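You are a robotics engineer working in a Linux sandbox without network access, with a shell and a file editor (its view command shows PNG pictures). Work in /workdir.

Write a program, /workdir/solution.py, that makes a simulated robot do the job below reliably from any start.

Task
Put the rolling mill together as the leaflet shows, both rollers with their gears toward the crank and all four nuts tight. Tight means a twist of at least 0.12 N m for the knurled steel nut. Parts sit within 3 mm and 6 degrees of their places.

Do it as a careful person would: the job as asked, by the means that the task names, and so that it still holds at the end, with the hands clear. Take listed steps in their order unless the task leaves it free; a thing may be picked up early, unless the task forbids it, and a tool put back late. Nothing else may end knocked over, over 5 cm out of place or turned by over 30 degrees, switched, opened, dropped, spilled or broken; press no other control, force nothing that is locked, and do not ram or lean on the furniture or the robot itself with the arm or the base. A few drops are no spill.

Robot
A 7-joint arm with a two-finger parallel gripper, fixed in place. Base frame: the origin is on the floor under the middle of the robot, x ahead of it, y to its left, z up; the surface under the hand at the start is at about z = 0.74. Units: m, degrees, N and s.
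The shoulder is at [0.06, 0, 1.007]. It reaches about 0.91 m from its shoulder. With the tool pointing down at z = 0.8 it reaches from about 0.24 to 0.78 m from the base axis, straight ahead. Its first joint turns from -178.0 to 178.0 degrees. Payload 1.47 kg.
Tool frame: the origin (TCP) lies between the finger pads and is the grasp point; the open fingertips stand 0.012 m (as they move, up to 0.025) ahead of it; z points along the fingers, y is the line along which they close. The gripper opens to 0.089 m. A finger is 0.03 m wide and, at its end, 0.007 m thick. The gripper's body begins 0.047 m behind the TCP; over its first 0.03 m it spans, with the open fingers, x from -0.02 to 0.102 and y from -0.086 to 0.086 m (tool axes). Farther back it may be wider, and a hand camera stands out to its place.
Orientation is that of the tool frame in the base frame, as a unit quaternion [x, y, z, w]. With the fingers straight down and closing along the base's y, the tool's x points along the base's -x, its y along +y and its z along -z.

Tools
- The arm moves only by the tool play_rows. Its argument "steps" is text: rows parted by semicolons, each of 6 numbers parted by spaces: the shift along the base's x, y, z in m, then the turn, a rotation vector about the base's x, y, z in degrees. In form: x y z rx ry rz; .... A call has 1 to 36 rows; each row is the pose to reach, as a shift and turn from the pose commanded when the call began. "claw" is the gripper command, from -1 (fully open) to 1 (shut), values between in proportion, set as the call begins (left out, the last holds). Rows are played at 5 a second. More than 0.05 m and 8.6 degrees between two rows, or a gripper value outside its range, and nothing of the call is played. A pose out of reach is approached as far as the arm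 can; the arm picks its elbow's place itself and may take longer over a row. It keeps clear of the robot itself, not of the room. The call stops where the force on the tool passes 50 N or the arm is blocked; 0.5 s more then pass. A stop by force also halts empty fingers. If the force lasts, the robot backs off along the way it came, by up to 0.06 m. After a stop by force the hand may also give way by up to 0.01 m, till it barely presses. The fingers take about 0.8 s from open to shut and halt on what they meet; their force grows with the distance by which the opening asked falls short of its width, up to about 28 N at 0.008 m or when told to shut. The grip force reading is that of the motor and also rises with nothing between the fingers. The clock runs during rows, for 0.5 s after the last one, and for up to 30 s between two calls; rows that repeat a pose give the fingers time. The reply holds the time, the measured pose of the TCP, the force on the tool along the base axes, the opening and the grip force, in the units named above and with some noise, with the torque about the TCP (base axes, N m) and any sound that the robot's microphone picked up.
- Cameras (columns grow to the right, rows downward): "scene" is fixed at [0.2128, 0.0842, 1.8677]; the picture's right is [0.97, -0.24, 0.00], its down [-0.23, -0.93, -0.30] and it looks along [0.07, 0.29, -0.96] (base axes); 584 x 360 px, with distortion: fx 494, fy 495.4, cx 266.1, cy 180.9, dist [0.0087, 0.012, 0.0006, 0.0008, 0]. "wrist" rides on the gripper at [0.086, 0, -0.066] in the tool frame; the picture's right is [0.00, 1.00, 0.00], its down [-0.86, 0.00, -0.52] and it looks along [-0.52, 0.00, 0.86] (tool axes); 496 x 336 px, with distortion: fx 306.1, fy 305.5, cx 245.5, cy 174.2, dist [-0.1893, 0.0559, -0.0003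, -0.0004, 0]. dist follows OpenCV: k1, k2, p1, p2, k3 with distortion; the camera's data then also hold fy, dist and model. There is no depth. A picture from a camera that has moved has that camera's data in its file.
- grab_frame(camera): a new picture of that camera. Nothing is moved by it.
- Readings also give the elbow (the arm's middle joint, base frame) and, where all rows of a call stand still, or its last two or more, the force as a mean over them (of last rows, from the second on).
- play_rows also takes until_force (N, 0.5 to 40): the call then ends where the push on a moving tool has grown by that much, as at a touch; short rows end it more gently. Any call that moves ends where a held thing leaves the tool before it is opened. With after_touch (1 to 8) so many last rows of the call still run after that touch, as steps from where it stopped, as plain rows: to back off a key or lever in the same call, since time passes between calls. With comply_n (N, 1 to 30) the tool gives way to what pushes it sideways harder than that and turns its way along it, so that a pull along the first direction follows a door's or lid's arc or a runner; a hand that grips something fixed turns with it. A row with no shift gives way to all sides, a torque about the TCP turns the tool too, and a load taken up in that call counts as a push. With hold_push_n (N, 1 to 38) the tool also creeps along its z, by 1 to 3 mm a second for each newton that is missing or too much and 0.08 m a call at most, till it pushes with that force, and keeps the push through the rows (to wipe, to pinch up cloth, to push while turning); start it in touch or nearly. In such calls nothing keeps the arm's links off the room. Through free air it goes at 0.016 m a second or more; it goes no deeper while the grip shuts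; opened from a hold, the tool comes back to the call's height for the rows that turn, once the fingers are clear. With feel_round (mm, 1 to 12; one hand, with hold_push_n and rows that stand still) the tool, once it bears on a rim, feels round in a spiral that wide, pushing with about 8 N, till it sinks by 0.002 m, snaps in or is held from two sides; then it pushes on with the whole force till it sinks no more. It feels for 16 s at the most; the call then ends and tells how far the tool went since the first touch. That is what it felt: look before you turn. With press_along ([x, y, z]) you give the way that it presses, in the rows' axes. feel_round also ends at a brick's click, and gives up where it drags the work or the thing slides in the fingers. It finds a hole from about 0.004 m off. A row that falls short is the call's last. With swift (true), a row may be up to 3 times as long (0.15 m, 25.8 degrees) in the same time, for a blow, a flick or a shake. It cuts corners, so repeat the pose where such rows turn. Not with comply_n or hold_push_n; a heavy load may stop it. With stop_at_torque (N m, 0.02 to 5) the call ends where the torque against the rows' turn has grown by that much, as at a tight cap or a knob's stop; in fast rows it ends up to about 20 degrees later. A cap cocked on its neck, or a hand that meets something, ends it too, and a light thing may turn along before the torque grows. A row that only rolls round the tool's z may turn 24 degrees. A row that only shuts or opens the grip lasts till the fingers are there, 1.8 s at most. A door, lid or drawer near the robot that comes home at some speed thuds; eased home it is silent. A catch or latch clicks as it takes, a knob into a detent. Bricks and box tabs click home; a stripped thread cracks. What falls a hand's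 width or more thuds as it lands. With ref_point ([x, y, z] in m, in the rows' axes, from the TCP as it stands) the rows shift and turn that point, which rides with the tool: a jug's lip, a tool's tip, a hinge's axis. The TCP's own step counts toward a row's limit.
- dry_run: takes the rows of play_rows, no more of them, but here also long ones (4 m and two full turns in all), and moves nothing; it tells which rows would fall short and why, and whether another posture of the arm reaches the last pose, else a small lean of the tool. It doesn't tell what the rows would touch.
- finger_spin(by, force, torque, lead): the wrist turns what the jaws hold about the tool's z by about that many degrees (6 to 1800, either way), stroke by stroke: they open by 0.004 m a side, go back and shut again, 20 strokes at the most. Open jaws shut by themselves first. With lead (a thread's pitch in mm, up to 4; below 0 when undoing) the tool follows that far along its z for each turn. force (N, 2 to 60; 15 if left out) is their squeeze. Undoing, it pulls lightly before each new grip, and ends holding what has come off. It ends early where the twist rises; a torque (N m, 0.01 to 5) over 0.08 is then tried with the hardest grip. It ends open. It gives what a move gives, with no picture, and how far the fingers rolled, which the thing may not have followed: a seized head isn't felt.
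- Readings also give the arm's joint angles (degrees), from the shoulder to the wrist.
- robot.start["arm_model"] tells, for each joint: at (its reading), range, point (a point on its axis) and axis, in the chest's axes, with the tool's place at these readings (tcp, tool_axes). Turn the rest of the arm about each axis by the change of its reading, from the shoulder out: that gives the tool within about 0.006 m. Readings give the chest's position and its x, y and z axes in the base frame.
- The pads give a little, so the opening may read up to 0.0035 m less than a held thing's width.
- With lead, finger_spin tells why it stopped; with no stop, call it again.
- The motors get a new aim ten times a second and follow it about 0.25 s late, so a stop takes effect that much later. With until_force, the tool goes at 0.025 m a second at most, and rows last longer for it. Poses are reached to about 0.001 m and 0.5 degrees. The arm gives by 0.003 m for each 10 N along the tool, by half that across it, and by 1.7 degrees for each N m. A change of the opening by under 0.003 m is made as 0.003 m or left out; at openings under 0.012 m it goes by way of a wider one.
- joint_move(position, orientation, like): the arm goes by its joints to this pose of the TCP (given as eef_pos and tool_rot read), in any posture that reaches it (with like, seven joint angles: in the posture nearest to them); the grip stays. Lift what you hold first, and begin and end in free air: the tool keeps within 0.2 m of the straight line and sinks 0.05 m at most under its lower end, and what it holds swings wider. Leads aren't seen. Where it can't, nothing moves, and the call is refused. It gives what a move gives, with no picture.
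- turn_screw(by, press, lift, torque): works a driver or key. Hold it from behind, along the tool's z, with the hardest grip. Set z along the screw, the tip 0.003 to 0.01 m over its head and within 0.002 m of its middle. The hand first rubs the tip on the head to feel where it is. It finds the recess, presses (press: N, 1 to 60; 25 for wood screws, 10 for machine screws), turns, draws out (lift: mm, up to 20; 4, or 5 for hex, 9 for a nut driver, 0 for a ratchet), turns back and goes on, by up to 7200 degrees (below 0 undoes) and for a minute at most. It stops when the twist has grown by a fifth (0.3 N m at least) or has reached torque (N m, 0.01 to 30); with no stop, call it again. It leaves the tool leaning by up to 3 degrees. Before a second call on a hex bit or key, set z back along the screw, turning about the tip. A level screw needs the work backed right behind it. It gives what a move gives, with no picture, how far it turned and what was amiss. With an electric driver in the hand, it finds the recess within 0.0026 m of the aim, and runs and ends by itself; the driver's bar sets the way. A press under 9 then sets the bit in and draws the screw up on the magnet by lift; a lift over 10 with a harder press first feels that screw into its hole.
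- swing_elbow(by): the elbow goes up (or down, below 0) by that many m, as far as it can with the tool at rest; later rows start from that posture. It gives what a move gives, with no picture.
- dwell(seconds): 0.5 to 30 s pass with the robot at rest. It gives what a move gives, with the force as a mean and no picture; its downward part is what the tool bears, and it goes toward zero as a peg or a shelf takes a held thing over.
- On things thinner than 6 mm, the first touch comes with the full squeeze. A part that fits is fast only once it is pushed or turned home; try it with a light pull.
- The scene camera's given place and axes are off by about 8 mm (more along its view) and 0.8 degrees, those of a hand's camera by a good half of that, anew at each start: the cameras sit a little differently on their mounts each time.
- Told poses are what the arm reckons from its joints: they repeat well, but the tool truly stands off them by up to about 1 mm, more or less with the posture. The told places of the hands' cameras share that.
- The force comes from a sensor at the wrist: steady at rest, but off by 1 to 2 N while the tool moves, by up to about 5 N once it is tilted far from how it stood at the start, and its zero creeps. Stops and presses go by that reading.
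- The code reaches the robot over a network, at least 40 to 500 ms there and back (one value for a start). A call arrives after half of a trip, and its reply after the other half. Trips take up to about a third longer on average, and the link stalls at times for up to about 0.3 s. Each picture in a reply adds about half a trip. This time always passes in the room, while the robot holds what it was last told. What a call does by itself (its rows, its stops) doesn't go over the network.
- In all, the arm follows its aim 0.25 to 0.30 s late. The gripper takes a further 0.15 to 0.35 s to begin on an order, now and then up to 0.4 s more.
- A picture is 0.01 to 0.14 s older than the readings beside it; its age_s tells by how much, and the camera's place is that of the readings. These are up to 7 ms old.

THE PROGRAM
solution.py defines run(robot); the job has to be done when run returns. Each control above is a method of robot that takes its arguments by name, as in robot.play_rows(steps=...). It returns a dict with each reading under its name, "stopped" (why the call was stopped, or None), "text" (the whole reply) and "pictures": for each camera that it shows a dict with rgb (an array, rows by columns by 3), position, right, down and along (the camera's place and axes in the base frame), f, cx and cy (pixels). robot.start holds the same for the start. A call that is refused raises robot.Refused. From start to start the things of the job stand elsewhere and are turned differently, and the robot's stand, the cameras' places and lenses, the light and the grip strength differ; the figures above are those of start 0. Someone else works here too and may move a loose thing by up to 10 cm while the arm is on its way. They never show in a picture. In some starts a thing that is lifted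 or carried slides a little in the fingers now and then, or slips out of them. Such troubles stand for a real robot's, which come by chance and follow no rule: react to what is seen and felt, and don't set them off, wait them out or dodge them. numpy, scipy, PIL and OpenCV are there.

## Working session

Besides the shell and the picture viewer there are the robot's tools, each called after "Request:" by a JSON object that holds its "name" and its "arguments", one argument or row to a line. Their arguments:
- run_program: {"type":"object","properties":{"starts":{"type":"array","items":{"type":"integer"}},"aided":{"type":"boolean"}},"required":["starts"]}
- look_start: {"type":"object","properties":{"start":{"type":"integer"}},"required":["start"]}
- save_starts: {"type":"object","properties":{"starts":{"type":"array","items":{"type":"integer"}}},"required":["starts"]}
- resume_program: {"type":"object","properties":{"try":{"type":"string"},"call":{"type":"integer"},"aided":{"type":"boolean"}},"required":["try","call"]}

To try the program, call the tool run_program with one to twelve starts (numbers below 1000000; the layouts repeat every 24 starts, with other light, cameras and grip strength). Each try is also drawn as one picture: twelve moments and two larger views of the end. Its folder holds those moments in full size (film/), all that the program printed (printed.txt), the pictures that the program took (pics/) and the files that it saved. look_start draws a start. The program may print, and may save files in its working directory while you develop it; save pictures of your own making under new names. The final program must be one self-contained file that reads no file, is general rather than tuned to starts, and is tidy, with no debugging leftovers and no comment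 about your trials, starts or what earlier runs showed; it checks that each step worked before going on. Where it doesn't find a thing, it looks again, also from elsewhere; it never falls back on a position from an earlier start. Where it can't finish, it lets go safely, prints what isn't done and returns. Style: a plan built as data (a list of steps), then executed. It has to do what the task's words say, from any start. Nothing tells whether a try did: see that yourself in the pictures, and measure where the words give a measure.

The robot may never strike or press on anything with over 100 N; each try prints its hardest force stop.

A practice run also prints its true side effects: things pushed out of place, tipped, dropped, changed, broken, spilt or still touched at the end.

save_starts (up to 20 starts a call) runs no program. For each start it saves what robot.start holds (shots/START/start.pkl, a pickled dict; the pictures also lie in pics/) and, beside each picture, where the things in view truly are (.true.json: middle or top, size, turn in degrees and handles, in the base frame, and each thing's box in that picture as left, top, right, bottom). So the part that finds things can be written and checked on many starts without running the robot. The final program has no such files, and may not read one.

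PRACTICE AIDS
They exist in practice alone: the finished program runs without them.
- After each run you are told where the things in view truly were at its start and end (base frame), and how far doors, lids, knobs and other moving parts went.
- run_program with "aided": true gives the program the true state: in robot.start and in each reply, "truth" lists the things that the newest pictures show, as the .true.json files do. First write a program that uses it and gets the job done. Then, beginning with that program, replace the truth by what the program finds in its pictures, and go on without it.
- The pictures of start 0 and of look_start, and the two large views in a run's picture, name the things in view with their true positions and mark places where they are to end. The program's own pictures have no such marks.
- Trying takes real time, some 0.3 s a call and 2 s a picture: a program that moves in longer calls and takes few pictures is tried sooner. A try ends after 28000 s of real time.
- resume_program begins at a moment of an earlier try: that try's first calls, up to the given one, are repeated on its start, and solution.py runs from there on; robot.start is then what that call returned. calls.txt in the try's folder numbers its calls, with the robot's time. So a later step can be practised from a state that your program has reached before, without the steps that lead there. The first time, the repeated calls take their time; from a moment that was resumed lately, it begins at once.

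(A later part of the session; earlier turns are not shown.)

```bash
cd /workdir && cat src/s8_fitter.py src/s9_plan.py
```

```text
# ------------------------------------------------------------------------ fitting parts

FAIR_COST = 12.5
SEARCH = np.vstack([circle(0, 1), circle(0.4, 5), circle(0.8, 8), circle(1.3, 10), circle(1.9, 12)])
WIGGLES = [0] * 6 + [0.35, -0.35, 0] * 10


@dataclass(eq=False)
class Move:
    """One carry of a part, from where it lies to its seat or to a stop on the table."""
    part: Part
    source: Site
    target: Site
    grasp: Grasp


class Planner(Scout):
    """Chooses which part to move, where to and how to hold it."""

    def __init__(self, robot):
        super().__init__(robot)
        self.chance, self.shunned = np.random.default_rng(0), []

    def site(self, role, kind, pose, space):
        return Site(role, kind, pose, space, self.bench.level, self.arm.linkage, self.shunned)

    def candidates(self, kind):
        """The loose parts of a kind, each freshly seen; sweeps the bench again when they run out."""
        bench, tried = self.bench, []
        for offset in (None, (0, 0), (-100, 60)):
            if offset:
                self.look_over(kind, offset)
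            for _ in range(8):
                parts = [part for part in bench.loose
                         if part.kind is kind and all(norm(part.middle - point) > 6 for point in tried)]
                if not parts:
                    break
                point = min(parts, key=lambda part: norm(part.middle - bench.mill[:3, 3]) - 300 * part.score).middle
                tried.append(point)
                if view := self.look_down(point, 290):
                    bench.update(view)
                if view and kind in bench.upset:
                    yield from filter(None, [bench.examine(kind, point, [view, *self.look_round(point)])])
                else:
                    yield from [part for part in bench.loose if part.kind is kind and norm(part.middle - point) < 6]

    def free_spot(self, space):
        """The place on the table that best combines room round it with easy reach."""
        grid = [(x, y, 0) for x in range(-330, 451, 15) for y in range(-185, 101, 15)]
        spots = carry(self.bench.mill, np.array(grid))
        room = space.tree.query(spots)[0]
        reach = norm((spots - self.arm.linkage.shoulder)[:, :2], axis=1)
        return spots[(np.minimum(room, 100) - abs(reach - 470) / 5).argmax()]

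    def stops(self, kind, space):
        """Sites for each way in which a part can rest on a free spot."""
        spot, sites = self.free_spot(space), []
        for rest in self.bench.rests(kind) + kind.tipped * (kind in self.bench.upset):
            part = self.bench.lay(kind, rest, spot)
            sites += [self.site('stop', kind, part.turned(yaw), space) for yaw in range(0, part.period, 45)]
        return sites

    def move_toward(self, part, place):
        """The move that brings a part to its place, or to a stop on the way there; or None."""
        space, grasps = self.space(but=part), grasps_of(part.kind)
        source = self.site('source', part.kind, part.pose, space)
        frontier = [(0, self.site('seat', part.kind, place, space))]
        stops, targets = self.stops(part.kind, space), []
        for _ in range(3):
            if found := cheapest(source, frontier, grasps, FAIR_COST):
                return Move(part, source, *found[1:])
            targets += frontier
            onward = {stop: cheapest(stop, frontier, grasps, FAIR_COST) for stop in stops}
            frontier = [(found[0], stop) for stop, found in onward.items() if found]
            stops = [stop for stop in stops if not onward[stop]]
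        found = cheapest(source, targets + frontier, grasps, 3 * FAIR_COST)
        return found and Move(part, source, *found[1:])

    def move_aside(self, part, odd=False, slack=0, role='source'):
        """The move that brings a part to a free spot, with an odd grasp if need be; or None."""
        space = self.space(part, slack)
        if norm(self.free_spot(space) - part.middle) < 40:
            return None
        grasps = grasps_of(part.kind) + (odd_grasps(part.kind, self.chance) if odd else [])
        source = self.site(role, part.kind, part.pose, space)
        found = cheapest(source, [(0, stop) for stop in self.stops(part.kind, space)], grasps, 4 * FAIR_COST)
        return found and Move(part, source, *found[1:])

    def moves(self, part, place):
        """Moves that help to get a part to its place, or None for each that fails; the plainest first."""
        if part.askew:
            yield self.move_aside(part)
        yield self.move_toward(part, place)
        for _ in range(3):
            yield self.move_aside(part, odd=True)
        for other in sorted(self.bench.loose, key=lambda other: norm(other.middle - part.middle)):
            if 0 < norm(other.middle - part.middle) < 130:
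                yield self.move_aside(other)
        for slack in (1.5, 3):
            yield self.move_aside(part, odd=True, slack=slack)


class Fitter(Planner):
    """Takes parts from the table and fits them. Its load is a part with its pose in the tool's frame.

    It is `in_doubt` while a part may have been left on the mill without having been seen in its place.
    """

    def __init__(self, robot):
        super().__init__(robot)
        self.handled, self.grasp, self.held_width, self.gripped = None, None, 0, None
        self.centres, self.way_out, self.in_doubt = [], [], False

    def approach(self, part, stance, grasp):
        """Brings the open jaws round a part, with a last look at it on the way down."""
        arm, bench, kind = self.arm, self.bench, part.kind
        self.shunned.append(stance.tool)
        self.travel(stance.hover, grasp.opening)
        self.way_out = [stance.via, stance.hover]
        if arm.touches(stance.via, 10, 5):
            raise Setback(f'something is in the way to the {kind.name}')
        view, tool = arm.look(), stance.tool
        masked = covered(view, bench.things(but=part))
        if agreement(view, kind.patches, part.pose, masked)[1] > 0.6:
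            seen = bench.settle(view, part, masked, play=12)
            log(' low look', seen.middle - part.middle, 'score %.2f' % seen.score, quiet=True)  #DEV
            picture(view, 'low', [seen.thing])  #DEV
            if seen.score < 0.3 or norm(seen.middle - part.middle) > 6:
                raise Setback(f'the {kind.name} is not where it was')
            tool = seen.pose @ inv(part.pose) @ tool
        self.way_out.insert(0, between([tool, stance.via], 14)[0])
        if arm.touches(self.way_out[0], 8, 5) or arm.touches(tool, 5, 2.5) and norm((arm.pose - tool)[:3, 3]) > 2:
            raise Setback(f'something is in the way of the {kind.name}')

    def take(self, move):
        """Grips the part for a move, measures how it sits in the jaws and lifts it."""
        arm, part, grasp, stance = self.arm, move.part, move.grasp, move.source.stance(move.grasp)
        kind = self.handled = part.kind
        log(kind.name, 'at', carry(inv(self.bench.mill), part.middle).round(), 'tilt %.0f' % angle_between(part.pose[:3, 2], Z), 'direct' if move.target.role == 'seat' else 'RELOCATE(%.0f)' % angle_between(move.target.poses[0, :3, 2], Z), 'w%d/%d' % (grasp.width, grasp.opening), 'lean %.0f/%.0f' % tuple(angle_between(-site.stance(grasp).tool[:3, 2], Z) for site in (move.source, move.target)), quiet=True)  #DEV
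        self.approach(part, stance, grasp)
        arm.set_jaws(0)
        arm.play([arm.aim])
        if not -4.5 - 9 * grasp.rough < arm.width - grasp.width < 1.5 + 6 * grasp.rough:
            arm.set_jaws(grasp.opening)
            raise Setback(f'the jaws did not get the {kind.name}')
        view = arm.look()
        self.load, self.grasp, self.held_width = self.as_gripped(view, kind, grasp, stance), grasp, arm.width
        log(' gripped w %.1f' % arm.width, 'F', arm.force, 'in hand', show(self.load.pose @ grasp.tool)[:3], quiet=True)  #DEV
        picture(view, 'grip', [(kind.shape, arm.pose @ self.load.pose)])  #DEV
        self.gripped = self.seen_in_hand(view)
        self.bench.loose = [other for other in self.bench.loose if other is not part]
        arm.go(shift(0, 0, 4) @ arm.aim, self.way_out[0], step=4)
        dev_chaos(self)  #DEV
        self.rise()

    def as_gripped(self, view, kind, grasp, stance):
        """The part that the jaws have just shut on, with its pose in the tool's frame.

        A bar shows best where the middle of the jaws lies; that is kept for the parts that follow.
        """
        tool = self.arm.pose
        pose = tool @ shift(0, np.median(self.centres or 0), 0) @ inv(grasp.tool)
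        pose[2, 3] = stance.part[2, 3]
        if not grasp.rough:
            across_bar, axes = kind in BARS and grasp.width < 30, turn(Z, heading(tool[:3, 1]))
            freedoms = 'xy' if across_bar else 'y'
            pose, _ = fit([view], kind.shape, pose, freedoms, (6, 4, 3, 2, 1.5), axes, kind.colour)
            if across_bar:
                self.centres.append((inv(tool) @ pose @ grasp.tool)[1, 3])
        return Part(kind, inv(tool) @ pose)

    def rise(self):
        """Takes the tool back up by the way that it came down."""
        path = [pose for pose in self.way_out if pose[2, 3] > self.arm.aim[2, 3] + 1]
        if path:
            self.arm.go(*path)
        self.way_out = []

    def seen_in_hand(self, view):
        """The load as a view shows it, with its pose in the tool's frame."""
        kind, tool = self.load.kind, self.arm.pose
        sight = carry(tool, self.load.middle) - view.pose[:3, 3]
        axes = pose_of(axes=Rotation.align_vectors([tool[:3, 1], sight], [Y, Z], [np.inf, 1])[0].as_matrix())
        pose, _ = fit([view], kind.shape, tool @ self.load.pose, 'xb', (8, 6, 4, 3, 2, 1.5), axes)
        return Part(kind, inv(tool) @ pose)

    def holds(self):
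        return self.arm.width > self.held_width - 5 - 8 * self.grasp.rough

    def check_hold(self, view=None):
        """Makes sure that the load is in the jaws and, given a view, that it has not slid far."""
        if not self.holds():
            raise Setback(f'the {self.load.kind.name} slipped out of the jaws')
        if view:
            seen = self.seen_in_hand(view)
            log(' over: w %.1f' % self.arm.width, 'slid', seen.middle - self.gripped.middle, 'turn %.1f' % show(seen.pose @ inv(self.gripped.pose))[4], quiet=True)  #DEV
            if norm(hull_of(*seen.thing) - hull_of(*self.gripped.thing), axis=1).max() > 9:
                raise Setback(f'the {self.load.kind.name} slid in the jaws')

    def lower(self, place, entry):
        """Lets the load down to a place, over a guide that it meets `entry` mm higher, feeling its way.

        Where it catches, it is tried a little aside: the way that the guide pushes it, or else all round.
        """
        arm, name, near = self.arm, self.load.kind.name, min(7, entry / 2)
        centre, offset, wiggle, lowest = 0 * Z, 0 * Z, 0, np.inf

        def tool_at(height):
            axes = (turn(Z, wiggle) @ place)[:3, :3]
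            return pose_of(place[:3, 3] + offset + height * Z, axes) @ inv(self.load.pose)

        if arm.touches(tool_at(entry + 2.5), 8, 5):
            raise Setback(f'something is in the way of the {name}')
        unloaded, height = arm.force, entry + 2.5
        for _ in range(3 * len(SEARCH)):
            if 8 < height < entry - 16:
                depth, force, step = 4, 8, 4
            else:
                depth, force, step = max(entry - 23, -2) if height > 8 else -2, 5, 1.5
            touched = arm.touches(tool_at(depth), force, step)
            self.check_hold()
            height, push = (arm.pose - tool_at(0))[2, 3], (arm.force - unloaded) * (1, 1, 0)
            log('  lower', 'touch' if touched else 'free', 'h %.1f' % height, 'entry %.0f' % entry, 'F', arm.force - unloaded, 'aim', offset[:2], 'off', (arm.pose - tool_at(0))[:2, 3] + offset[:2], quiet=True)  #DEV
            if height < 1.5:
                return
            if touched or height > depth + 3:
                if height < lowest - 3:
                    tries, centre, lowest = zip(SEARCH if height > near else SEARCH[:6], WIGGLES), offset, height
                aside, wiggle = next(tries, (None, 0))
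                if aside is None:
                    break
                if norm(push) > 1.5:
                    centre, aside = np.clip(offset + push * min(0.45, 1.2 / norm(push)), -3, 3), aside / 4
                offset, height = centre + aside, height + 2
                arm.go(tool_at(height))
        if height > near:
            raise Setback(f'the {name} does not go down to its seat')

    def centre_roller(self):
        """Brings the held roller midway between the bearings, which it feels with the ends of its barrel."""
        arm, axis = self.arm, self.bench.mill[:3, 0]
        start, ends = shift(0, 0, 1.5 + (arm.pose - arm.aim)[2, 3].clip(0)) @ arm.aim, []
        for side in (1, -1):
            arm.go(start, step=2)
            arm.touches(shift(5.5 * side * axis) @ start, 4, 0.5)
            ends.append((arm.pose - start)[:3, 3] @ axis)
        log('  roller ends', np.array(ends), quiet=True)  #DEV
        middle = shift(np.mean(ends) * axis) @ start
        arm.go(middle, step=2)
        arm.touches(shift(0, 0, -3) @ middle, 5, 1)

    def let_go(self):
        """Opens the jaws and takes the hand up, slowly at first."""
        self.arm.set_jaws(self.grasp.opening)
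        self.load = None
        self.arm.go(shift(0, 0, 15) @ self.arm.aim, step=5)
        self.rise()

    def set_down(self, stance):
        """Lowers the load till it meets the table, and leaves it there."""
        kind = self.load.kind
        self.travel(stance.hover)
        self.way_out = [stance.hover]
        self.arm.touches(shift(0, 0, 20) @ stance.tool, 8, 5)
        self.arm.touches(shift(0, 0, -1) @ stance.tool, 4, 2.5)
        log('  set down h %.1f' % (self.arm.pose - stance.tool)[2, 3], quiet=True)  #DEV
        self.let_go()
        self.bench.loose.append(Part(kind, stance.part))

    def put_on(self, stance, entry):
        """Lowers the load onto the mill, aimed by a last look at both, and leaves it there."""
        arm, bench, kind = self.arm, self.bench, self.load.kind
        drop = (stance.tool @ inv(self.grasp.tool) - stance.part)[2, 3]
        self.shunned.append(stance.tool)
        self.travel(stance.hover)
        view = arm.look()
        self.check_hold(view)
        others = [(kind.shape, arm.pose @ self.load.pose)] + [part.thing for part in bench.fitted]
        mill, share = fit([view], MILL, bench.mill, 'xy', (3, 2, 1.5), others=others)
        log(' mill seen', (mill - bench.mill)[:2, 3], 'share %.2f' % share, quiet=True)  #DEV
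        picture(view, 'over', [(kind.shape, arm.pose @ self.load.pose), (MILL, bench.mill)])  #DEV
        place = shift((mill - bench.mill)[:2, 3].clip(-1.5, 1.5) * ramp(share, 0.4, 0.7), drop) @ stance.part
        seat = place @ inv(self.load.pose)
        self.way_out = [shift(0, 0, (stance.hover - seat)[2, 3]) @ seat]
        arm.go(shift(0, 0, min(entry - drop + 20, (stance.hover - seat)[2, 3])) @ seat)
        self.in_doubt = True
        self.lower(place, entry - drop)
        if kind is ROLLER:
            self.centre_roller()
        self.let_go()

    def fetch(self, part):
        """Takes a loose part of the same kind so that it can go to that part's place; gives the stance there."""
        for _ in range(7):
            moves = (move for found in self.candidates(part.kind) for move in self.moves(found, part.pose))
            move = next(filter(None, moves), None)
            if move is None:
                break
            self.take(move)
            if move.target.role == 'seat':
                return move.target.stance(move.grasp)
            self.set_down(move.target.stance(move.grasp))
        raise Setback(f'there is no {part.kind.name} that the hand can bring to its place')

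    def seated(self, part, entry):
        """Whether the part is to be seen at its place on the mill. One that is stuck above it is taken off again."""
        height = self.bench.height_of(part, entry, self.look_round(part.middle))
        if height:
            move = self.move_aside(Part(part.kind, shift(0, 0, height) @ part.pose), role='stuck')
            if move is None:
                raise Setback(f'the {part.kind.name} is stuck above its place')
            self.take(move)
            self.set_down(move.target.stance(move.grasp))
        self.in_doubt = False
        return height == 0

    def fit_part(self, kind, place, entry):
        """Brings a part to its place on the mill; it meets its guide with its origin at the height `entry`."""
        part, entry, self.handled = Part(kind, self.bench.mill @ place), entry - place[2, 3], kind
        if not (self.in_doubt and self.seated(part, entry)):
            self.put_on(self.fetch(part), entry)
            if not self.seated(part, entry):
                raise Setback(f'the {kind.name} did not end in its place')
        self.bench.fitted.append(part)

    def feel_nut(self, tool):
        """The tool's pose right over a nut, found by how the closing jaws are pushed; None if there is no nut."""
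        arm = self.arm
        for roll in (90, 0):
            for _ in range(3):
                arm.go(tool @ turn(Z, roll))
                unloaded, axis = arm.force, arm.aim[:3, 1]
                before = arm.pose  #DEV
                arm.set_jaws(12)
                arm.play([arm.aim] * 3)
                push, width = (arm.force - unloaded) @ axis, arm.width
                log('  feel nut', roll, 'push %.1f' % push, 'moved %.2f' % ((arm.pose - before)[:3, 3] @ axis), 'off %.2f' % ((arm.pose - arm.aim)[:3, 3] @ axis), 'w %.1f' % width, quiet=True)  #DEV
                arm.set_jaws(32)
                if width < 17:
                    return None
                tool = shift(0.2 * push * axis) @ tool
                if abs(push) < 2:
                    break
        return tool

    def screw_on(self, place):
        """Sets a nut on its post, unless it is there already, and spins it down till the twist rises."""
        arm, bench = self.arm, self.bench
        if norm((inv(bench.mill) @ bench.fitted[-1].pose - place)[:2, 3]) > 1:
            self.fit_part(NUT, place, POST_TOP)
        nut = bench.fitted[-1]
        outward = heading(nut.middle - arm.linkage.shoulder)
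        tool = shift(carry(nut.pose, (NUT_LENGTH - 12 + fingertip(21)) * Z)) @ turn(Z, outward) @ turn(X, 180)
        self.way_out = [shift(0, 0, 40) @ tool]
        self.travel(self.way_out[0], 32)
        arm.go(shift(0, 0, 16) @ tool)
        tool = None if arm.touches(tool, 5, 2) else self.feel_nut(tool)
        if tool is None:
            bench.fitted.pop()
            self.in_doubt = True
            raise Setback('the jaws do not get the nut on its post')
        arm.go(tool)
        for _ in range(10):
            arm.read(self.robot.finger_spin(by=1800, force=15, torque=NUT_TWIST, lead=NUT_PITCH))
            log('  spin', arm.reply['fingers rolled'], 'dz %.1f' % (arm.pose - tool)[2, 3], 'w %.1f' % arm.width, arm.reply['text'].split('\n')[-1], quiet=True)  #DEV
            if arm.reply['stopped']:
                break
        tight = 'rose to the torque' in arm.reply['text']
        nut.pose[2, 3] = bench.level + BRIDGE_TOP + 3 * (not tight)
        arm.set_jaws(32)
        arm.go(shift(0, 0, 15) @ arm.aim, step=5)
        self.rise()
        if not tight or bench.height_of(nut, 8, self.look_round(nut.middle)) != 0:
            raise Setback('the nut is not tight on the bridge')

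    def recover(self):
        """Gets the hand back up, sets down what it still holds, and looks for what it lost."""
        arm, bench = self.arm, self.bench
        arm.play([arm.aim] * 3)
        if bench is None:
            return
        bench.upset.add(self.handled)
        if self.load: picture(arm.look(), 'trouble', [(self.load.kind.shape, arm.pose @ self.load.pose)])  #DEV
        self.way_out = self.way_out or [shift(0, 0, SAFE_HEIGHT - self.room(self.space(), arm.pose)[1]) @ arm.aim]
        self.rise()
        if self.load and not self.holds():
            self.load = None
            self.look_over(self.handled)
        elif self.load:
            stances = list(filter(None, (stop.stance(self.grasp) for stop in self.stops(self.load.kind, self.space()))))
            if not stances:
                raise Setback(f'there is no room to set the {self.load.kind.name} down')
            self.set_down(min(stances, key=lambda stance: stance.cost))

    def give_up(self):
        """Leaves what the hand holds on a free spot or, failing that, on whatever is under it."""
        with contextlib.suppress(Setback, self.robot.Refused):
            self.recover()
        if self.load:
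            self.way_out = [shift(0, 0, 30) @ self.arm.aim]
            with contextlib.suppress(Setback, self.robot.Refused):
                self.arm.touches(shift(0, 0, -SAFE_HEIGHT - 100) @ self.arm.aim, 5, 4)
                self.let_go()


# ----------------------------------------------------------------------------- the plan

SIDES = (-45, 45)
ATTEMPTS = 8

# Each step is its name, what does it, and the details: for a part, its kind, its place in the
# mill's frame and the height at which it meets its guide.
PLAN = [
    ('find the mill', Fitter.find_mill),
    ('find the parts', Fitter.survey),
    *[('fit a tall bearing', Fitter.fit_part, TALL_BEARING, shift(x, 0, BASE_TOP), POST_TOP) for x in SIDES],
    ('lay in the lower roller', Fitter.fit_part, ROLLER, shift(0, 0, 50) @ LYING, 68),
    *[('fit a spring', Fitter.fit_part, SPRING, shift(x, y, 50), POST_TOP) for x, y in POSTS],
    *[('fit a low bearing', Fitter.fit_part, LOW_BEARING, shift(x, 0, 70), POST_TOP) for x in SIDES],
    ('lay in the upper roller', Fitter.fit_part, ROLLER, shift(0, 0, 86) @ LYING, 104),
    *[('fit a bearing cap', Fitter.fit_part, CAP, shift(x, 0, 86), POST_TOP) for x in SIDES],
    ('fit the bridge', Fitter.fit_part, BRIDGE, shift(0, 0, 104), POST_TOP),
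    *[('screw on a nut', Fitter.screw_on, shift(x, y, 125)) for x, y in POSTS],
    *[('fit a small gear', Fitter.fit_part, SMALL_GEAR, shift(x, 0, BRIDGE_TOP), 142) for x in SIDES],
    ('fit the large gear', Fitter.fit_part, LARGE_GEAR, shift(0, 0, BRIDGE_TOP), 128),
]


def run(robot):
    robot = dev_robot(robot)  #DEV
    fitter = Fitter(robot)
    for number, (name, action, *details) in enumerate(PLAN):
        if dev_step(fitter, number, name):  #DEV
            continue  #DEV
        for attempt in range(ATTEMPTS):
            try:
                if attempt:
                    fitter.recover()
                action(fitter, *details)
                break
            except (Setback, robot.Refused) as setback:
                print(f'Trying to {name}: {setback}.')
                log('  SETBACK', setback, quiet=True)  #DEV
        else:
            fitter.give_up()
            print('Not done:', '; '.join(step[0] for step in PLAN[number:]) + '.')
            return
    print('The rolling mill is together.')
```

Request:
{"name": "run_program", "arguments": {
  "starts": [72,73,74,75,76,77,78,79],
  "aided": true
}}

```text
start 72: the program ran to its end; ended at 1563 s after 775 calls; force stops 0; side effects: none; picture: runs/033_start72/film.png
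truly, at the start (base frame, m): tall bronze bearing middle [0.004, 0.476, 0.753], turned 43.0 degrees; low brass bearing middle [0.285, 0.698, 0.748], turned -160.0 degrees; dark bearing cap middle [0.08, 0.607, 0.749], turned -3.0 degrees; tall bronze bearing middle [0.087, 0.487, 0.753], turned 13.0 degrees; low brass bearing middle [0.168, 0.445, 0.748], turned -36.0 degrees; dark bearing cap middle [0.309, 0.562, 0.749], turned -144.0 degrees; steel roller middle [0.626, 0.166, 0.765], turned 43.0 degrees; steel roller middle [0.678, 0.219, 0.765], turned 43.0 degrees; red spring middle [0.413, 0.552, 0.75], turned 142.0 degrees; red spring middle [0.351, 0.584, 0.75], turned -27.0 degrees; red spring middle [0.343, 0.447, 0.75], turned 171.0 degrees; red spring middle [0.353, 0.257, 0.75], turned 60.0 degrees; green top bridge middle [0.193, 0.344, 0.752], turned 133.0 degrees; small brass gear middle [0.7, 0.353, 0.752], turned -141.0 degrees; small brass gear middle [0.544, 0.296, 0.752], turned 156.0 degrees; large gear with handle middle [0.654, 0.019, 0.766], turned -149.0 degrees
truly, at the end (base frame, m): tall bronze bearing middle [0.447, 0.355, 0.778], turned 135.0 degrees; low brass bearing middle [0.39, 0.224, 0.75], turned 76.0 degrees; dark bearing cap middle [0.05, 0.49, 0.749], turned 0.0 degrees; tall bronze bearing middle [0.383, 0.419, 0.778], turned -45.0 degrees; low brass bearing middle [0.168, 0.445, 0.748], turned -36.0 degrees; dark bearing cap middle [0.309, 0.562, 0.749], turned -144.0 degrees; steel roller middle [0.419, 0.384, 0.791], turned 45.0 degrees; steel roller middle [0.678, 0.219, 0.765], turned 43.0 degrees; red spring middle [0.413, 0.552, 0.75], turned 142.0 degrees; red spring middle [0.351, 0.584, 0.75], turned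 -27.0 degrees; red spring middle [0.343, 0.447, 0.75], turned 171.0 degrees; red spring middle [0.353, 0.257, 0.75], turned 60.0 degrees; green top bridge middle [0.193, 0.344, 0.752], turned 133.0 degrees; small brass gear middle [0.7, 0.353, 0.752], turned -141.0 degrees; small brass gear middle [0.544, 0.296, 0.752], turned 156.0 degrees; large gear with handle middle [0.605, -0.061, 0.757], turned -139.0 degrees
spot_mill 0.8749634623527527
spot_mill 0.8604005575180054
mill [414.7  386.53 739.47   0.     0.   -45.01] share 0.90 views 8 mount [ 3.56  1.25 -8.22 -0.23  0.19 -0.07]
mill [414.69 386.57 739.7    0.     0.   -44.99] views 10 mount [ 3.8   2.07 -8.42 -0.08  0.14 -0.11]
parts [2, 1, 1, 2, 2, 2, 2, 4, 4]
['bearing cap:rest moved', 'nut:rest moved', 'low bearing:rest direct', 'large gear:rest moved']

start 73: the program ran to its end; ended at 1217 s after 685 calls; force stops 0; side effects: none; picture: runs/033_start73/film.png
truly, at the start (base frame, m): tall bronze bearing middle [0.126, 0.39, 0.753], turned 24.0 degrees; low brass bearing middle [0.304, 0.303, 0.748], turned -53.0 degrees; dark bearing cap middle [0.088, 0.501, 0.749], turned 2.0 degrees; tall bronze bearing middle [0.419, 0.479, 0.753], turned 37.0 degrees; low brass bearing middle [0.505, 0.495, 0.748], turned -140.0 degrees; dark bearing cap middle [0.189, 0.441, 0.749], turned -177.0 degrees; steel roller middle [0.696, 0.096, 0.765], turned 43.0 degrees; steel roller middle [0.749, 0.148, 0.765], turned 43.0 degrees; red spring middle [0.384, 0.353, 0.75], turned 39.0 degrees; red spring middle [0.302, 0.377, 0.75], turned 140.0 degrees; red spring middle [0.437, 0.389, 0.75], turned 102.0 degrees; red spring middle [0.221, 0.31, 0.75], turned -44.0 degrees; green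 top bridge middle [0.385, 0.162, 0.752], turned -132.0 degrees; small brass gear middle [0.627, 0.339, 0.752], turned -64.0 degrees; small brass gear middle [0.511, 0.195, 0.752], turned 172.0 degrees; large gear with handle middle [0.52, 0.047, 0.766], turned -180.0 degrees
truly, at the end (base frame, m): tall bronze bearing middle [0.517, 0.284, 0.778], turned -45.0 degrees; low brass bearing middle [0.306, 0.366, 0.748], turned -60.0 degrees; dark bearing cap middle [0.507, 0.404, 0.75], turned -121.0 degrees; tall bronze bearing middle [0.454, 0.349, 0.778], turned -46.0 degrees; low brass bearing middle [0.505, 0.495, 0.748], turned -140.0 degrees; dark bearing cap middle [0.189, 0.441, 0.749], turned -177.0 degrees; steel roller middle [0.696, 0.096, 0.765], turned 43.0 degrees; steel roller middle [0.749, 0.148, 0.765], turned 43.0 degrees; red spring middle [0.384, 0.353, 0.75], turned 39.0 degrees; red spring middle [0.602, 0.088, 0.747], turned 102.0 degrees; red spring middle [0.452, 0.393, 0.75], turned 111.0 degrees; red spring middle [0.221, 0.31, 0.75], turned -44.0 degrees; green top bridge middle [0.51, 0.49, 0.769], turned -114.0 degrees; small brass gear middle [0.627, 0.339, 0.752], turned -64.0 degrees; small brass gear middle [0.511, 0.195, 0.752], turned 172.0 degrees; large gear with handle middle [0.518, 0.046, 0.766], turned 180.0 degrees
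spot_mill 0.8651061058044434
spot_mill 0.9165917634963989
mill [485.9  316.04 739.3    0.     0.   -44.96] share 0.91 views 8 mount [ 3.12 -3.99 -9.34  0.26 -0.01  0.17]
mill [485.94 316.02 739.25   0.     0.   -44.92] views 10 mount [ 3.31 -4.01 -9.34  0.24 -0.05  0.12]
parts [2, 1, 1, 2, 2, 2, 2, 4, 4]
['spring:rest direct', 'bearing cap:rest direct', 'nut:rest', 'bridge:rest direct']

start 74: the program ran to its end; ended at 1678 s after 952 calls; force stops 0; side effects: none; picture: runs/033_start74/film.png
truly, at the start (base frame, m): tall bronze bearing middle [0.438, 0.516, 0.753], turned -163.0 degrees; low brass bearing middle [0.207, 0.512, 0.748], turned -39.0 degrees; dark bearing cap middle [0.244, 0.374, 0.749], turned -4.0 degrees; tall bronze bearing middle [0.509, 0.444, 0.753], turned -97.0 degrees; low brass bearing middle [0.395, 0.424, 0.748], turned 23.0 degrees; dark bearing cap middle [0.354, 0.629, 0.749], turned -22.0 degrees; steel roller middle [0.696, 0.095, 0.765], turned 43.0 degrees; steel roller middle [0.749, 0.148, 0.765], turned 43.0 degrees; red spring middle [0.269, 0.504, 0.75], turned -168.0 degrees; red spring middle [0.355, 0.359, 0.75], turned 71.0 degrees; red spring middle [0.341, 0.47, 0.75], turned -158.0 degrees; red spring middle [0.618, 0.338, 0.75], turned 76.0 degrees; green top bridge middle [0.364, 0.176, 0.752], turned -32.0 degrees; small brass gear middle [0.873, 0.281, 0.752], turned 131.0 degrees; small brass gear middle [0.591, 0.266, 0.752], turned -14.0 degrees; large gear with handle middle [0.513, 0.105, 0.766], turned -161.0 degrees
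truly, at the end (base frame, m): tall bronze bearing middle [0.518, 0.284, 0.778], turned 135.0 degrees; low brass bearing middle [0.207, 0.512, 0.748], turned -39.0 degrees; dark bearing cap middle [0.244, 0.374, 0.749], turned -4.0 degrees; tall bronze bearing middle [0.454, 0.349, 0.778], turned -45.0 degrees; low brass bearing middle [0.395, 0.425, 0.748], turned 23.0 degrees; dark bearing cap middle [0.246, 0.377, 0.767], turned -29.0 degrees; steel roller middle [0.49, 0.313, 0.791], turned 46.0 degrees; steel roller middle [0.381, 0.416, 0.771], turned -9.0 degrees; red spring middle [0.269, 0.504, 0.75], turned -168.0 degrees; red spring middle [0.632, -0.07, 0.75], turned 25.0 degrees; red spring middle [0.341, 0.47, 0.75], turned -158.0 degrees; red spring middle [0.142, 0.397, 0.75], turned 4.0 degrees; green top bridge middle [0.364, 0.176, 0.752], turned -32.0 degrees; small brass gear middle [0.134, 0.561, 0.752], turned -151.0 degrees; small brass gear middle [0.591, 0.266, 0.752], turned -14.0 degrees; large gear with handle middle [0.513, 0.105, 0.766], turned -161.0 degrees
spot_mill 0.9349767565727234
spot_mill 0.8961308002471924
mill [486.04 315.8  739.3    0.     0.   -45.12] share 0.91 views 8 mount [-0.43 -0.01  0.01 -0.32 -0.04 -0.45]
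mill [486.08 315.74 738.87   0.     0.   -44.97] views 10 mount [-0.4  -0.24 -0.01 -0.34 -0.05 -0.61]
parts [2, 1, 1, 2, 2, 2, 2, 4, 4]
['bearing cap:not found', 'small gear:rest', 'roller:lost', 'nut:rest', 'spring:askew moved']

start 75: the program ran to its end; ended at 1607 s after 878 calls; force stops 0; side effects: none; picture: runs/033_start75/film.png
truly, at the start (base frame, m): tall bronze bearing middle [0.536, 0.261, 0.753], turned -119.0 degrees; low brass bearing middle [0.509, 0.149, 0.748], turned 79.0 degrees; dark bearing cap middle [0.603, 0.145, 0.749], turned -147.0 degrees; tall bronze bearing middle [0.433, 0.286, 0.753], turned -143.0 degrees; low brass bearing middle [0.365, 0.21, 0.748], turned -175.0 degrees; dark bearing cap middle [0.407, 0.116, 0.749], turned -96.0 degrees; steel roller middle [0.51, -0.375, 0.765], turned -2.0 degrees; steel roller middle [0.584, -0.375, 0.765], turned -2.0 degrees; red spring middle [0.653, 0.057, 0.75], turned 1.0 degrees; red spring middle [0.428, 0.168, 0.75], turned 14.0 degrees; red spring middle [0.545, 0.012, 0.75], turned -118.0 degrees; red spring middle [0.539, 0.094, 0.75], turned 38.0 degrees; green top bridge middle [0.404, -0.003, 0.752], turned -64.0 degrees; small brass gear middle [0.417, -0.355, 0.752], turned -143.0 degrees; small brass gear middle [0.464, -0.22, 0.752], turned 23.0 degrees; large gear with handle middle [0.342, -0.187, 0.766], turned -126.0 degrees
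truly, at the end (base frame, m): tall bronze bearing middle [0.516, -0.026, 0.778], turned -90.0 degrees; low brass bearing middle [0.509, 0.149, 0.748], turned 79.0 degrees; dark bearing cap middle [0.603, 0.145, 0.749], turned -147.0 degrees; tall bronze bearing middle [0.517, -0.115, 0.778], turned 90.0 degrees; low brass bearing middle [0.467, 0.261, 0.748], turned -135.0 degrees; dark bearing cap middle [0.599, 0.146, 0.767], turned -91.0 degrees; steel roller middle [0.51, -0.375, 0.765], turned -2.0 degrees; steel roller middle [0.379, -0.206, 0.758], turned 169.0 degrees; red spring middle [0.553, -0.377, 0.755], turned 89.0 degrees; red spring middle [0.428, 0.168, 0.75], turned 14.0 degrees; red spring middle [0.551, 0.074, 0.75], turned 17.0 degrees; green top bridge middle [0.404, -0.003, 0.752], turned -64.0 degrees; small brass gear middle [0.417, -0.355, 0.752], turned -143.0 degrees; small brass gear middle [0.332, -0.434, 0.758], turned -89.0 degrees; large gear with handle middle [0.341, -0.187, 0.766], turned -126.0 degrees; knurled steel nut middle [0.451, -0.159, 0.75], turned 36.0 degrees
spot_mill 0.5
spot_mill 0.8557518124580383
spot_mill 0.8354396820068359
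mill [516.14 -69.92 739.85   0.     0.   -89.73] share 0.94 views 8 mount [-3.5   2.89 -0.74 -0.13  0.14 -0.1 ]
mill [516.15 -69.85 739.79  -0.    -0.   -90.02] views 10 mount [-2.66  3.15 -0.63 -0.07 -0.05  0.15]
parts [2, 1, 1, 2, 2, 2, 2, 4, 4]
['spring:rest direct', 'bearing cap:not found', 'roller:rest direct', 'low bearing:askew moved', 'small gear:rest moved', 'nut:lost']

start 76: the program ran to its end; ended at 1514 s after 760 calls; force stops 0; side effects: ml roll is still touched; ml spring is still touched; picture: runs/033_start76/film.png
truly, at the start (base frame, m): tall bronze bearing middle [0.612, 0.177, 0.753], turned -178.0 degrees; low brass bearing middle [0.449, 0.212, 0.748], turned -32.0 degrees; dark bearing cap middle [0.308, 0.252, 0.749], turned -87.0 degrees; tall bronze bearing middle [0.489, 0.04, 0.753], turned -63.0 degrees; low brass bearing middle [0.607, 0.101, 0.748], turned 87.0 degrees; dark bearing cap middle [0.613, -0.065, 0.749], turned 36.0 degrees; steel roller middle [0.51, -0.425, 0.765], turned -2.0 degrees; steel roller middle [0.584, -0.425, 0.765], turned -2.0 degrees; red spring middle [0.419, 0.108, 0.75], turned 177.0 degrees; red spring middle [0.306, 0.054, 0.75], turned -22.0 degrees; red spring middle [0.531, -0.032, 0.75], turned 82.0 degrees; red spring middle [0.427, -0.079, 0.75], turned -116.0 degrees; green top bridge middle [0.355, -0.074, 0.752], turned -91.0 degrees; small brass gear middle [0.376, -0.458, 0.752], turned -161.0 degrees; small brass gear middle [0.353, -0.223, 0.752], turned 41.0 degrees; large gear with handle middle [0.521, -0.255, 0.766], turned 78.0 degrees
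truly, at the end (base frame, m): tall bronze bearing middle [0.518, -0.165, 0.778], turned 90.0 degrees; low brass bearing middle [0.449, 0.212, 0.748], turned -32.0 degrees; dark bearing cap middle [0.308, 0.252, 0.749], turned -87.0 degrees; tall bronze bearing middle [0.518, -0.074, 0.778], turned -90.0 degrees; low brass bearing middle [0.607, 0.101, 0.748], turned 87.0 degrees; dark bearing cap middle [0.613, -0.065, 0.749], turned 36.0 degrees; steel roller middle [0.518, -0.125, 0.791], turned 5.0 degrees; steel roller middle [0.171, 0.009, 0.104], turned -118.0 degrees; red spring middle [0.419, 0.108, 0.75], turned 177.0 degrees; red spring middle [0.531, -0.032, 0.75], turned 82.0 degrees; red spring middle [0.347, -0.345, 0.75], turned -76.0 degrees; green top bridge middle [0.588, 0.21, 0.752], turned 0.0 degrees; small brass gear middle [0.376, -0.458, 0.752], turned -161.0 degrees; small brass gear middle [0.353, -0.223, 0.752], turned 41.0 degrees; large gear with handle middle [0.521, -0.255, 0.766], turned 78.0 degrees; knurled steel nut middle [0.407, -0.588, 0.75], turned -5.0 degrees
spot_mill 0.88368159532547
spot_mill 0.9022979736328125
mill [ 518.   -120.47  739.58   -0.     -0.    -90.07] share 0.91 views 8 mount [ 4.17 -3.19  0.93 -0.02 -0.37 -0.37]
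mill [ 518.02 -120.52  739.46    0.      0.    -89.98] views 10 mount [ 4.47 -3.01  0.43  0.   -0.44 -0.48]
parts [2, 1, 1, 2, 2, 2, 2, 4, 4]
['roller:lost', 'spring:askew moved', 'bridge:askew moved']

start 77: the program ran to its end; ended at 1159 s after 554 calls; force stops 0; side effects: none; picture: runs/033_start77/film.png
truly, at the start (base frame, m): tall bronze bearing middle [0.207, 0.47, 0.753], turned 173.0 degrees; low brass bearing middle [0.462, 0.477, 0.748], turned 16.0 degrees; dark bearing cap middle [0.143, 0.53, 0.749], turned 143.0 degrees; tall bronze bearing middle [0.28, 0.533, 0.753], turned -144.0 degrees; low brass bearing middle [0.379, 0.577, 0.748], turned 48.0 degrees; dark bearing cap middle [0.343, 0.424, 0.749], turned 89.0 degrees; steel roller middle [0.661, 0.131, 0.765], turned 43.0 degrees; steel roller middle [0.713, 0.183, 0.765], turned 43.0 degrees; red spring middle [0.366, 0.508, 0.75], turned 159.0 degrees; red spring middle [0.298, 0.662, 0.75], turned 48.0 degrees; red spring middle [0.266, 0.438, 0.75], turned -62.0 degrees; red spring middle [0.075, 0.496, 0.75], turned 177.0 degrees; green top bridge middle [0.279, 0.318, 0.752], turned -98.0 degrees; small brass gear middle [0.715, 0.0, 0.752], turned -58.0 degrees; small brass gear middle [0.527, 0.258, 0.752], turned 141.0 degrees; large gear with handle middle [0.457, 0.208, 0.766], turned 105.0 degrees
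truly, at the end (base frame, m): tall bronze bearing middle [0.207, 0.47, 0.753], turned 173.0 degrees; low brass bearing middle [0.522, 0.084, 0.748], turned -90.0 degrees; dark bearing cap middle [0.143, 0.53, 0.749], turned 143.0 degrees; tall bronze bearing middle [0.28, 0.533, 0.753], turned -144.0 degrees; low brass bearing middle [0.379, 0.577, 0.748], turned 48.0 degrees; dark bearing cap middle [0.343, 0.424, 0.749], turned 89.0 degrees; steel roller middle [0.562, 0.23, 0.757], turned 177.0 degrees; steel roller middle [0.713, 0.183, 0.765], turned 43.0 degrees; red spring middle [0.366, 0.508, 0.75], turned 159.0 degrees; red spring middle [0.298, 0.662, 0.75], turned 48.0 degrees; red spring middle [0.266, 0.438, 0.75], turned -62.0 degrees; red spring middle [0.075, 0.496, 0.75], turned 177.0 degrees; green top bridge middle [0.279, 0.318, 0.752], turned -98.0 degrees; small brass gear middle [0.715, 0.0, 0.752], turned -58.0 degrees; small brass gear middle [0.578, 0.311, 0.752], turned 115.0 degrees; large gear with handle middle [0.342, 0.419, 0.784], turned 49.0 degrees
spot_mill 0.7724113464355469
spot_mill 0.7686843276023865
mill [451.52 351.93 739.6    0.     0.   -45.03] share 0.90 views 8 mount [ 0.1  -6.53  5.2  -0.03 -0.15 -0.25]
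mill [451.53 351.95 739.29   0.     0.   -44.99] views 10 mount [ 0.28 -6.59  5.31 -0.03 -0.2  -0.3 ]
parts [2, 1, 1, 2, 2, 2, 2, 4, 4]
['nut:rest setback', 'large gear:lost', 'roller:rest direct']

start 78: the program ran to its end; ended at 1185 s after 615 calls; force stops 0; side effects: none; picture: runs/033_start78/film.png
truly, at the start (base frame, m): tall bronze bearing middle [0.323, 0.399, 0.753], turned 12.0 degrees; low brass bearing middle [0.482, 0.137, 0.748], turned 117.0 degrees; dark bearing cap middle [0.585, 0.364, 0.749], turned 174.0 degrees; tall bronze bearing middle [0.768, 0.401, 0.753], turned 108.0 degrees; low brass bearing middle [0.665, 0.245, 0.748], turned -104.0 degrees; dark bearing cap middle [0.512, 0.313, 0.749], turned -12.0 degrees; steel roller middle [0.56, -0.275, 0.765], turned -2.0 degrees; steel roller middle [0.634, -0.275, 0.765], turned -2.0 degrees; red spring middle [0.461, 0.193, 0.75], turned 139.0 degrees; red spring middle [0.569, 0.223, 0.75], turned 145.0 degrees; red spring middle [0.481, -0.031, 0.75], turned 142.0 degrees; red spring middle [0.359, 0.202, 0.75], turned -178.0 degrees; green top bridge middle [0.414, 0.329, 0.752], turned -106.0 degrees; small brass gear middle [0.824, -0.171, 0.752], turned 64.0 degrees; small brass gear middle [0.545, -0.101, 0.752], turned 134.0 degrees; large gear with handle middle [0.65, 0.15, 0.766], turned 171.0 degrees
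truly, at the end (base frame, m): tall bronze bearing middle [0.568, -0.015, 0.778], turned -90.0 degrees; low brass bearing middle [0.482, 0.137, 0.748], turned 117.0 degrees; tall bronze bearing middle [0.567, 0.076, 0.778], turned -90.0 degrees; low brass bearing middle [0.665, 0.245, 0.748], turned -104.0 degrees; dark bearing cap middle [0.536, 0.377, 0.749], turned -17.0 degrees; steel roller middle [0.568, 0.025, 0.791], turned 1.0 degrees; steel roller middle [0.634, -0.275, 0.765], turned -2.0 degrees; red spring middle [0.461, 0.193, 0.75], turned 139.0 degrees; red spring middle [0.597, -0.015, 0.801], turned 105.0 degrees; red spring middle [0.597, 0.075, 0.801], turned 169.0 degrees; red spring middle [0.533, 0.254, 0.75], turned 26.0 degrees; green top bridge middle [0.414, 0.329, 0.752], turned -106.0 degrees; small brass gear middle [0.824, -0.171, 0.752], turned 64.0 degrees; small brass gear middle [0.426, -0.225, 0.752], turned 119.0 degrees; large gear with handle middle [0.65, 0.15, 0.766], turned 171.0 degrees; knurled steel nut middle [0.568, -0.169, 0.75], turned 101.0 degrees
spot_mill 0.7413407564163208
spot_mill 0.7773895263671875
mill [566.86  29.99 739.78  -0.    -0.   -90.39] share 0.89 views 8 mount [ 1.44 -3.79  9.31 -0.19 -0.27 -0.08]
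mill [566.8   30.01 739.58  -0.    -0.   -90.02] views 10 mount [ 0.99 -3.66  9.57 -0.14 -0.17 -0.42]
parts [2, 1, 1, 2, 2, 2, 2, 4, 4]
['nut:rest direct', 'spring:rest moved']

start 79: the program ran to its end; ended at 1407 s after 773 calls; force stops 0; side effects: none; picture: runs/033_start79/film.png
truly, at the start (base frame, m): tall bronze bearing middle [0.517, -0.327, 0.753], turned -115.0 degrees; low brass bearing middle [0.489, -0.159, 0.748], turned -147.0 degrees; dark bearing cap middle [0.634, -0.313, 0.749], turned 40.0 degrees; tall bronze bearing middle [0.455, -0.407, 0.753], turned -88.0 degrees; low brass bearing middle [0.44, -0.238, 0.748], turned -118.0 degrees; dark bearing cap middle [0.391, -0.347, 0.749], turned -26.0 degrees; steel roller middle [0.06, -0.661, 0.765], turned -47.0 degrees; steel roller middle [0.113, -0.713, 0.765], turned -47.0 degrees; red spring middle [0.536, -0.248, 0.75], turned -1.0 degrees; red spring middle [0.412, -0.118, 0.75], turned 165.0 degrees; red spring middle [0.314, -0.349, 0.75], turned -9.0 degrees; red spring middle [0.332, -0.146, 0.75], turned -7.0 degrees; green top bridge middle [0.249, -0.271, 0.752], turned -91.0 degrees; small brass gear middle [-0.05, -0.747, 0.752], turned -43.0 degrees; small brass gear middle [-0.14, -0.648, 0.752], turned 39.0 degrees; large gear with handle middle [0.15, -0.355, 0.766], turned -23.0 degrees
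truly, at the end (base frame, m): tall bronze bearing middle [0.248, -0.482, 0.778], turned -135.0 degrees; dark bearing cap middle [0.634, -0.313, 0.749], turned 40.0 degrees; tall bronze bearing middle [0.313, -0.418, 0.778], turned -135.0 degrees; low brass bearing middle [0.384, -0.351, 0.766], turned -167.0 degrees; dark bearing cap middle [0.39, -0.346, 0.749], turned -27.0 degrees; steel roller middle [0.527, -0.412, 0.758], turned 152.0 degrees; steel roller middle [0.277, -0.453, 0.791], turned 134.0 degrees; red spring middle [0.376, -0.437, 0.75], turned -177.0 degrees; red spring middle [0.333, -0.439, 0.801], turned 69.0 degrees; red spring middle [0.27, -0.504, 0.801], turned 47.0 degrees; green top bridge middle [0.249, -0.271, 0.752], turned -91.0 degrees; small brass gear middle [-0.05, -0.747, 0.752], turned -43.0 degrees; small brass gear middle [-0.14, -0.648, 0.752], turned 39.0 degrees; large gear with handle middle [0.369, -0.489, 0.766], turned 23.0 degrees; knurled steel nut middle [0.211, -0.636, 0.75], turned 59.0 degrees; knurled steel nut middle [0.087, -0.442, 0.75], turned -5.0 degrees
spot_mill 0.5
spot_mill 0.8983446359634399
spot_mill 0.8748875260353088
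mill [ 279.99 -449.9   739.34   -0.     -0.   -135.06] share 0.93 views 8 mount [ 1.12  0.41 -4.58 -0.31 -0.13  0.14]
mill [ 280.03 -449.88  739.47   -0.     -0.   -135.04] views 10 mount [ 1.15  0.77 -4.86 -0.25 -0.13  0.12]
parts [2, 1, 1, 2, 2, 2, 2, 4, 4]
['spring:rest direct', 'roller:rest direct', 'low bearing:lost', 'large gear:rest direct']
```

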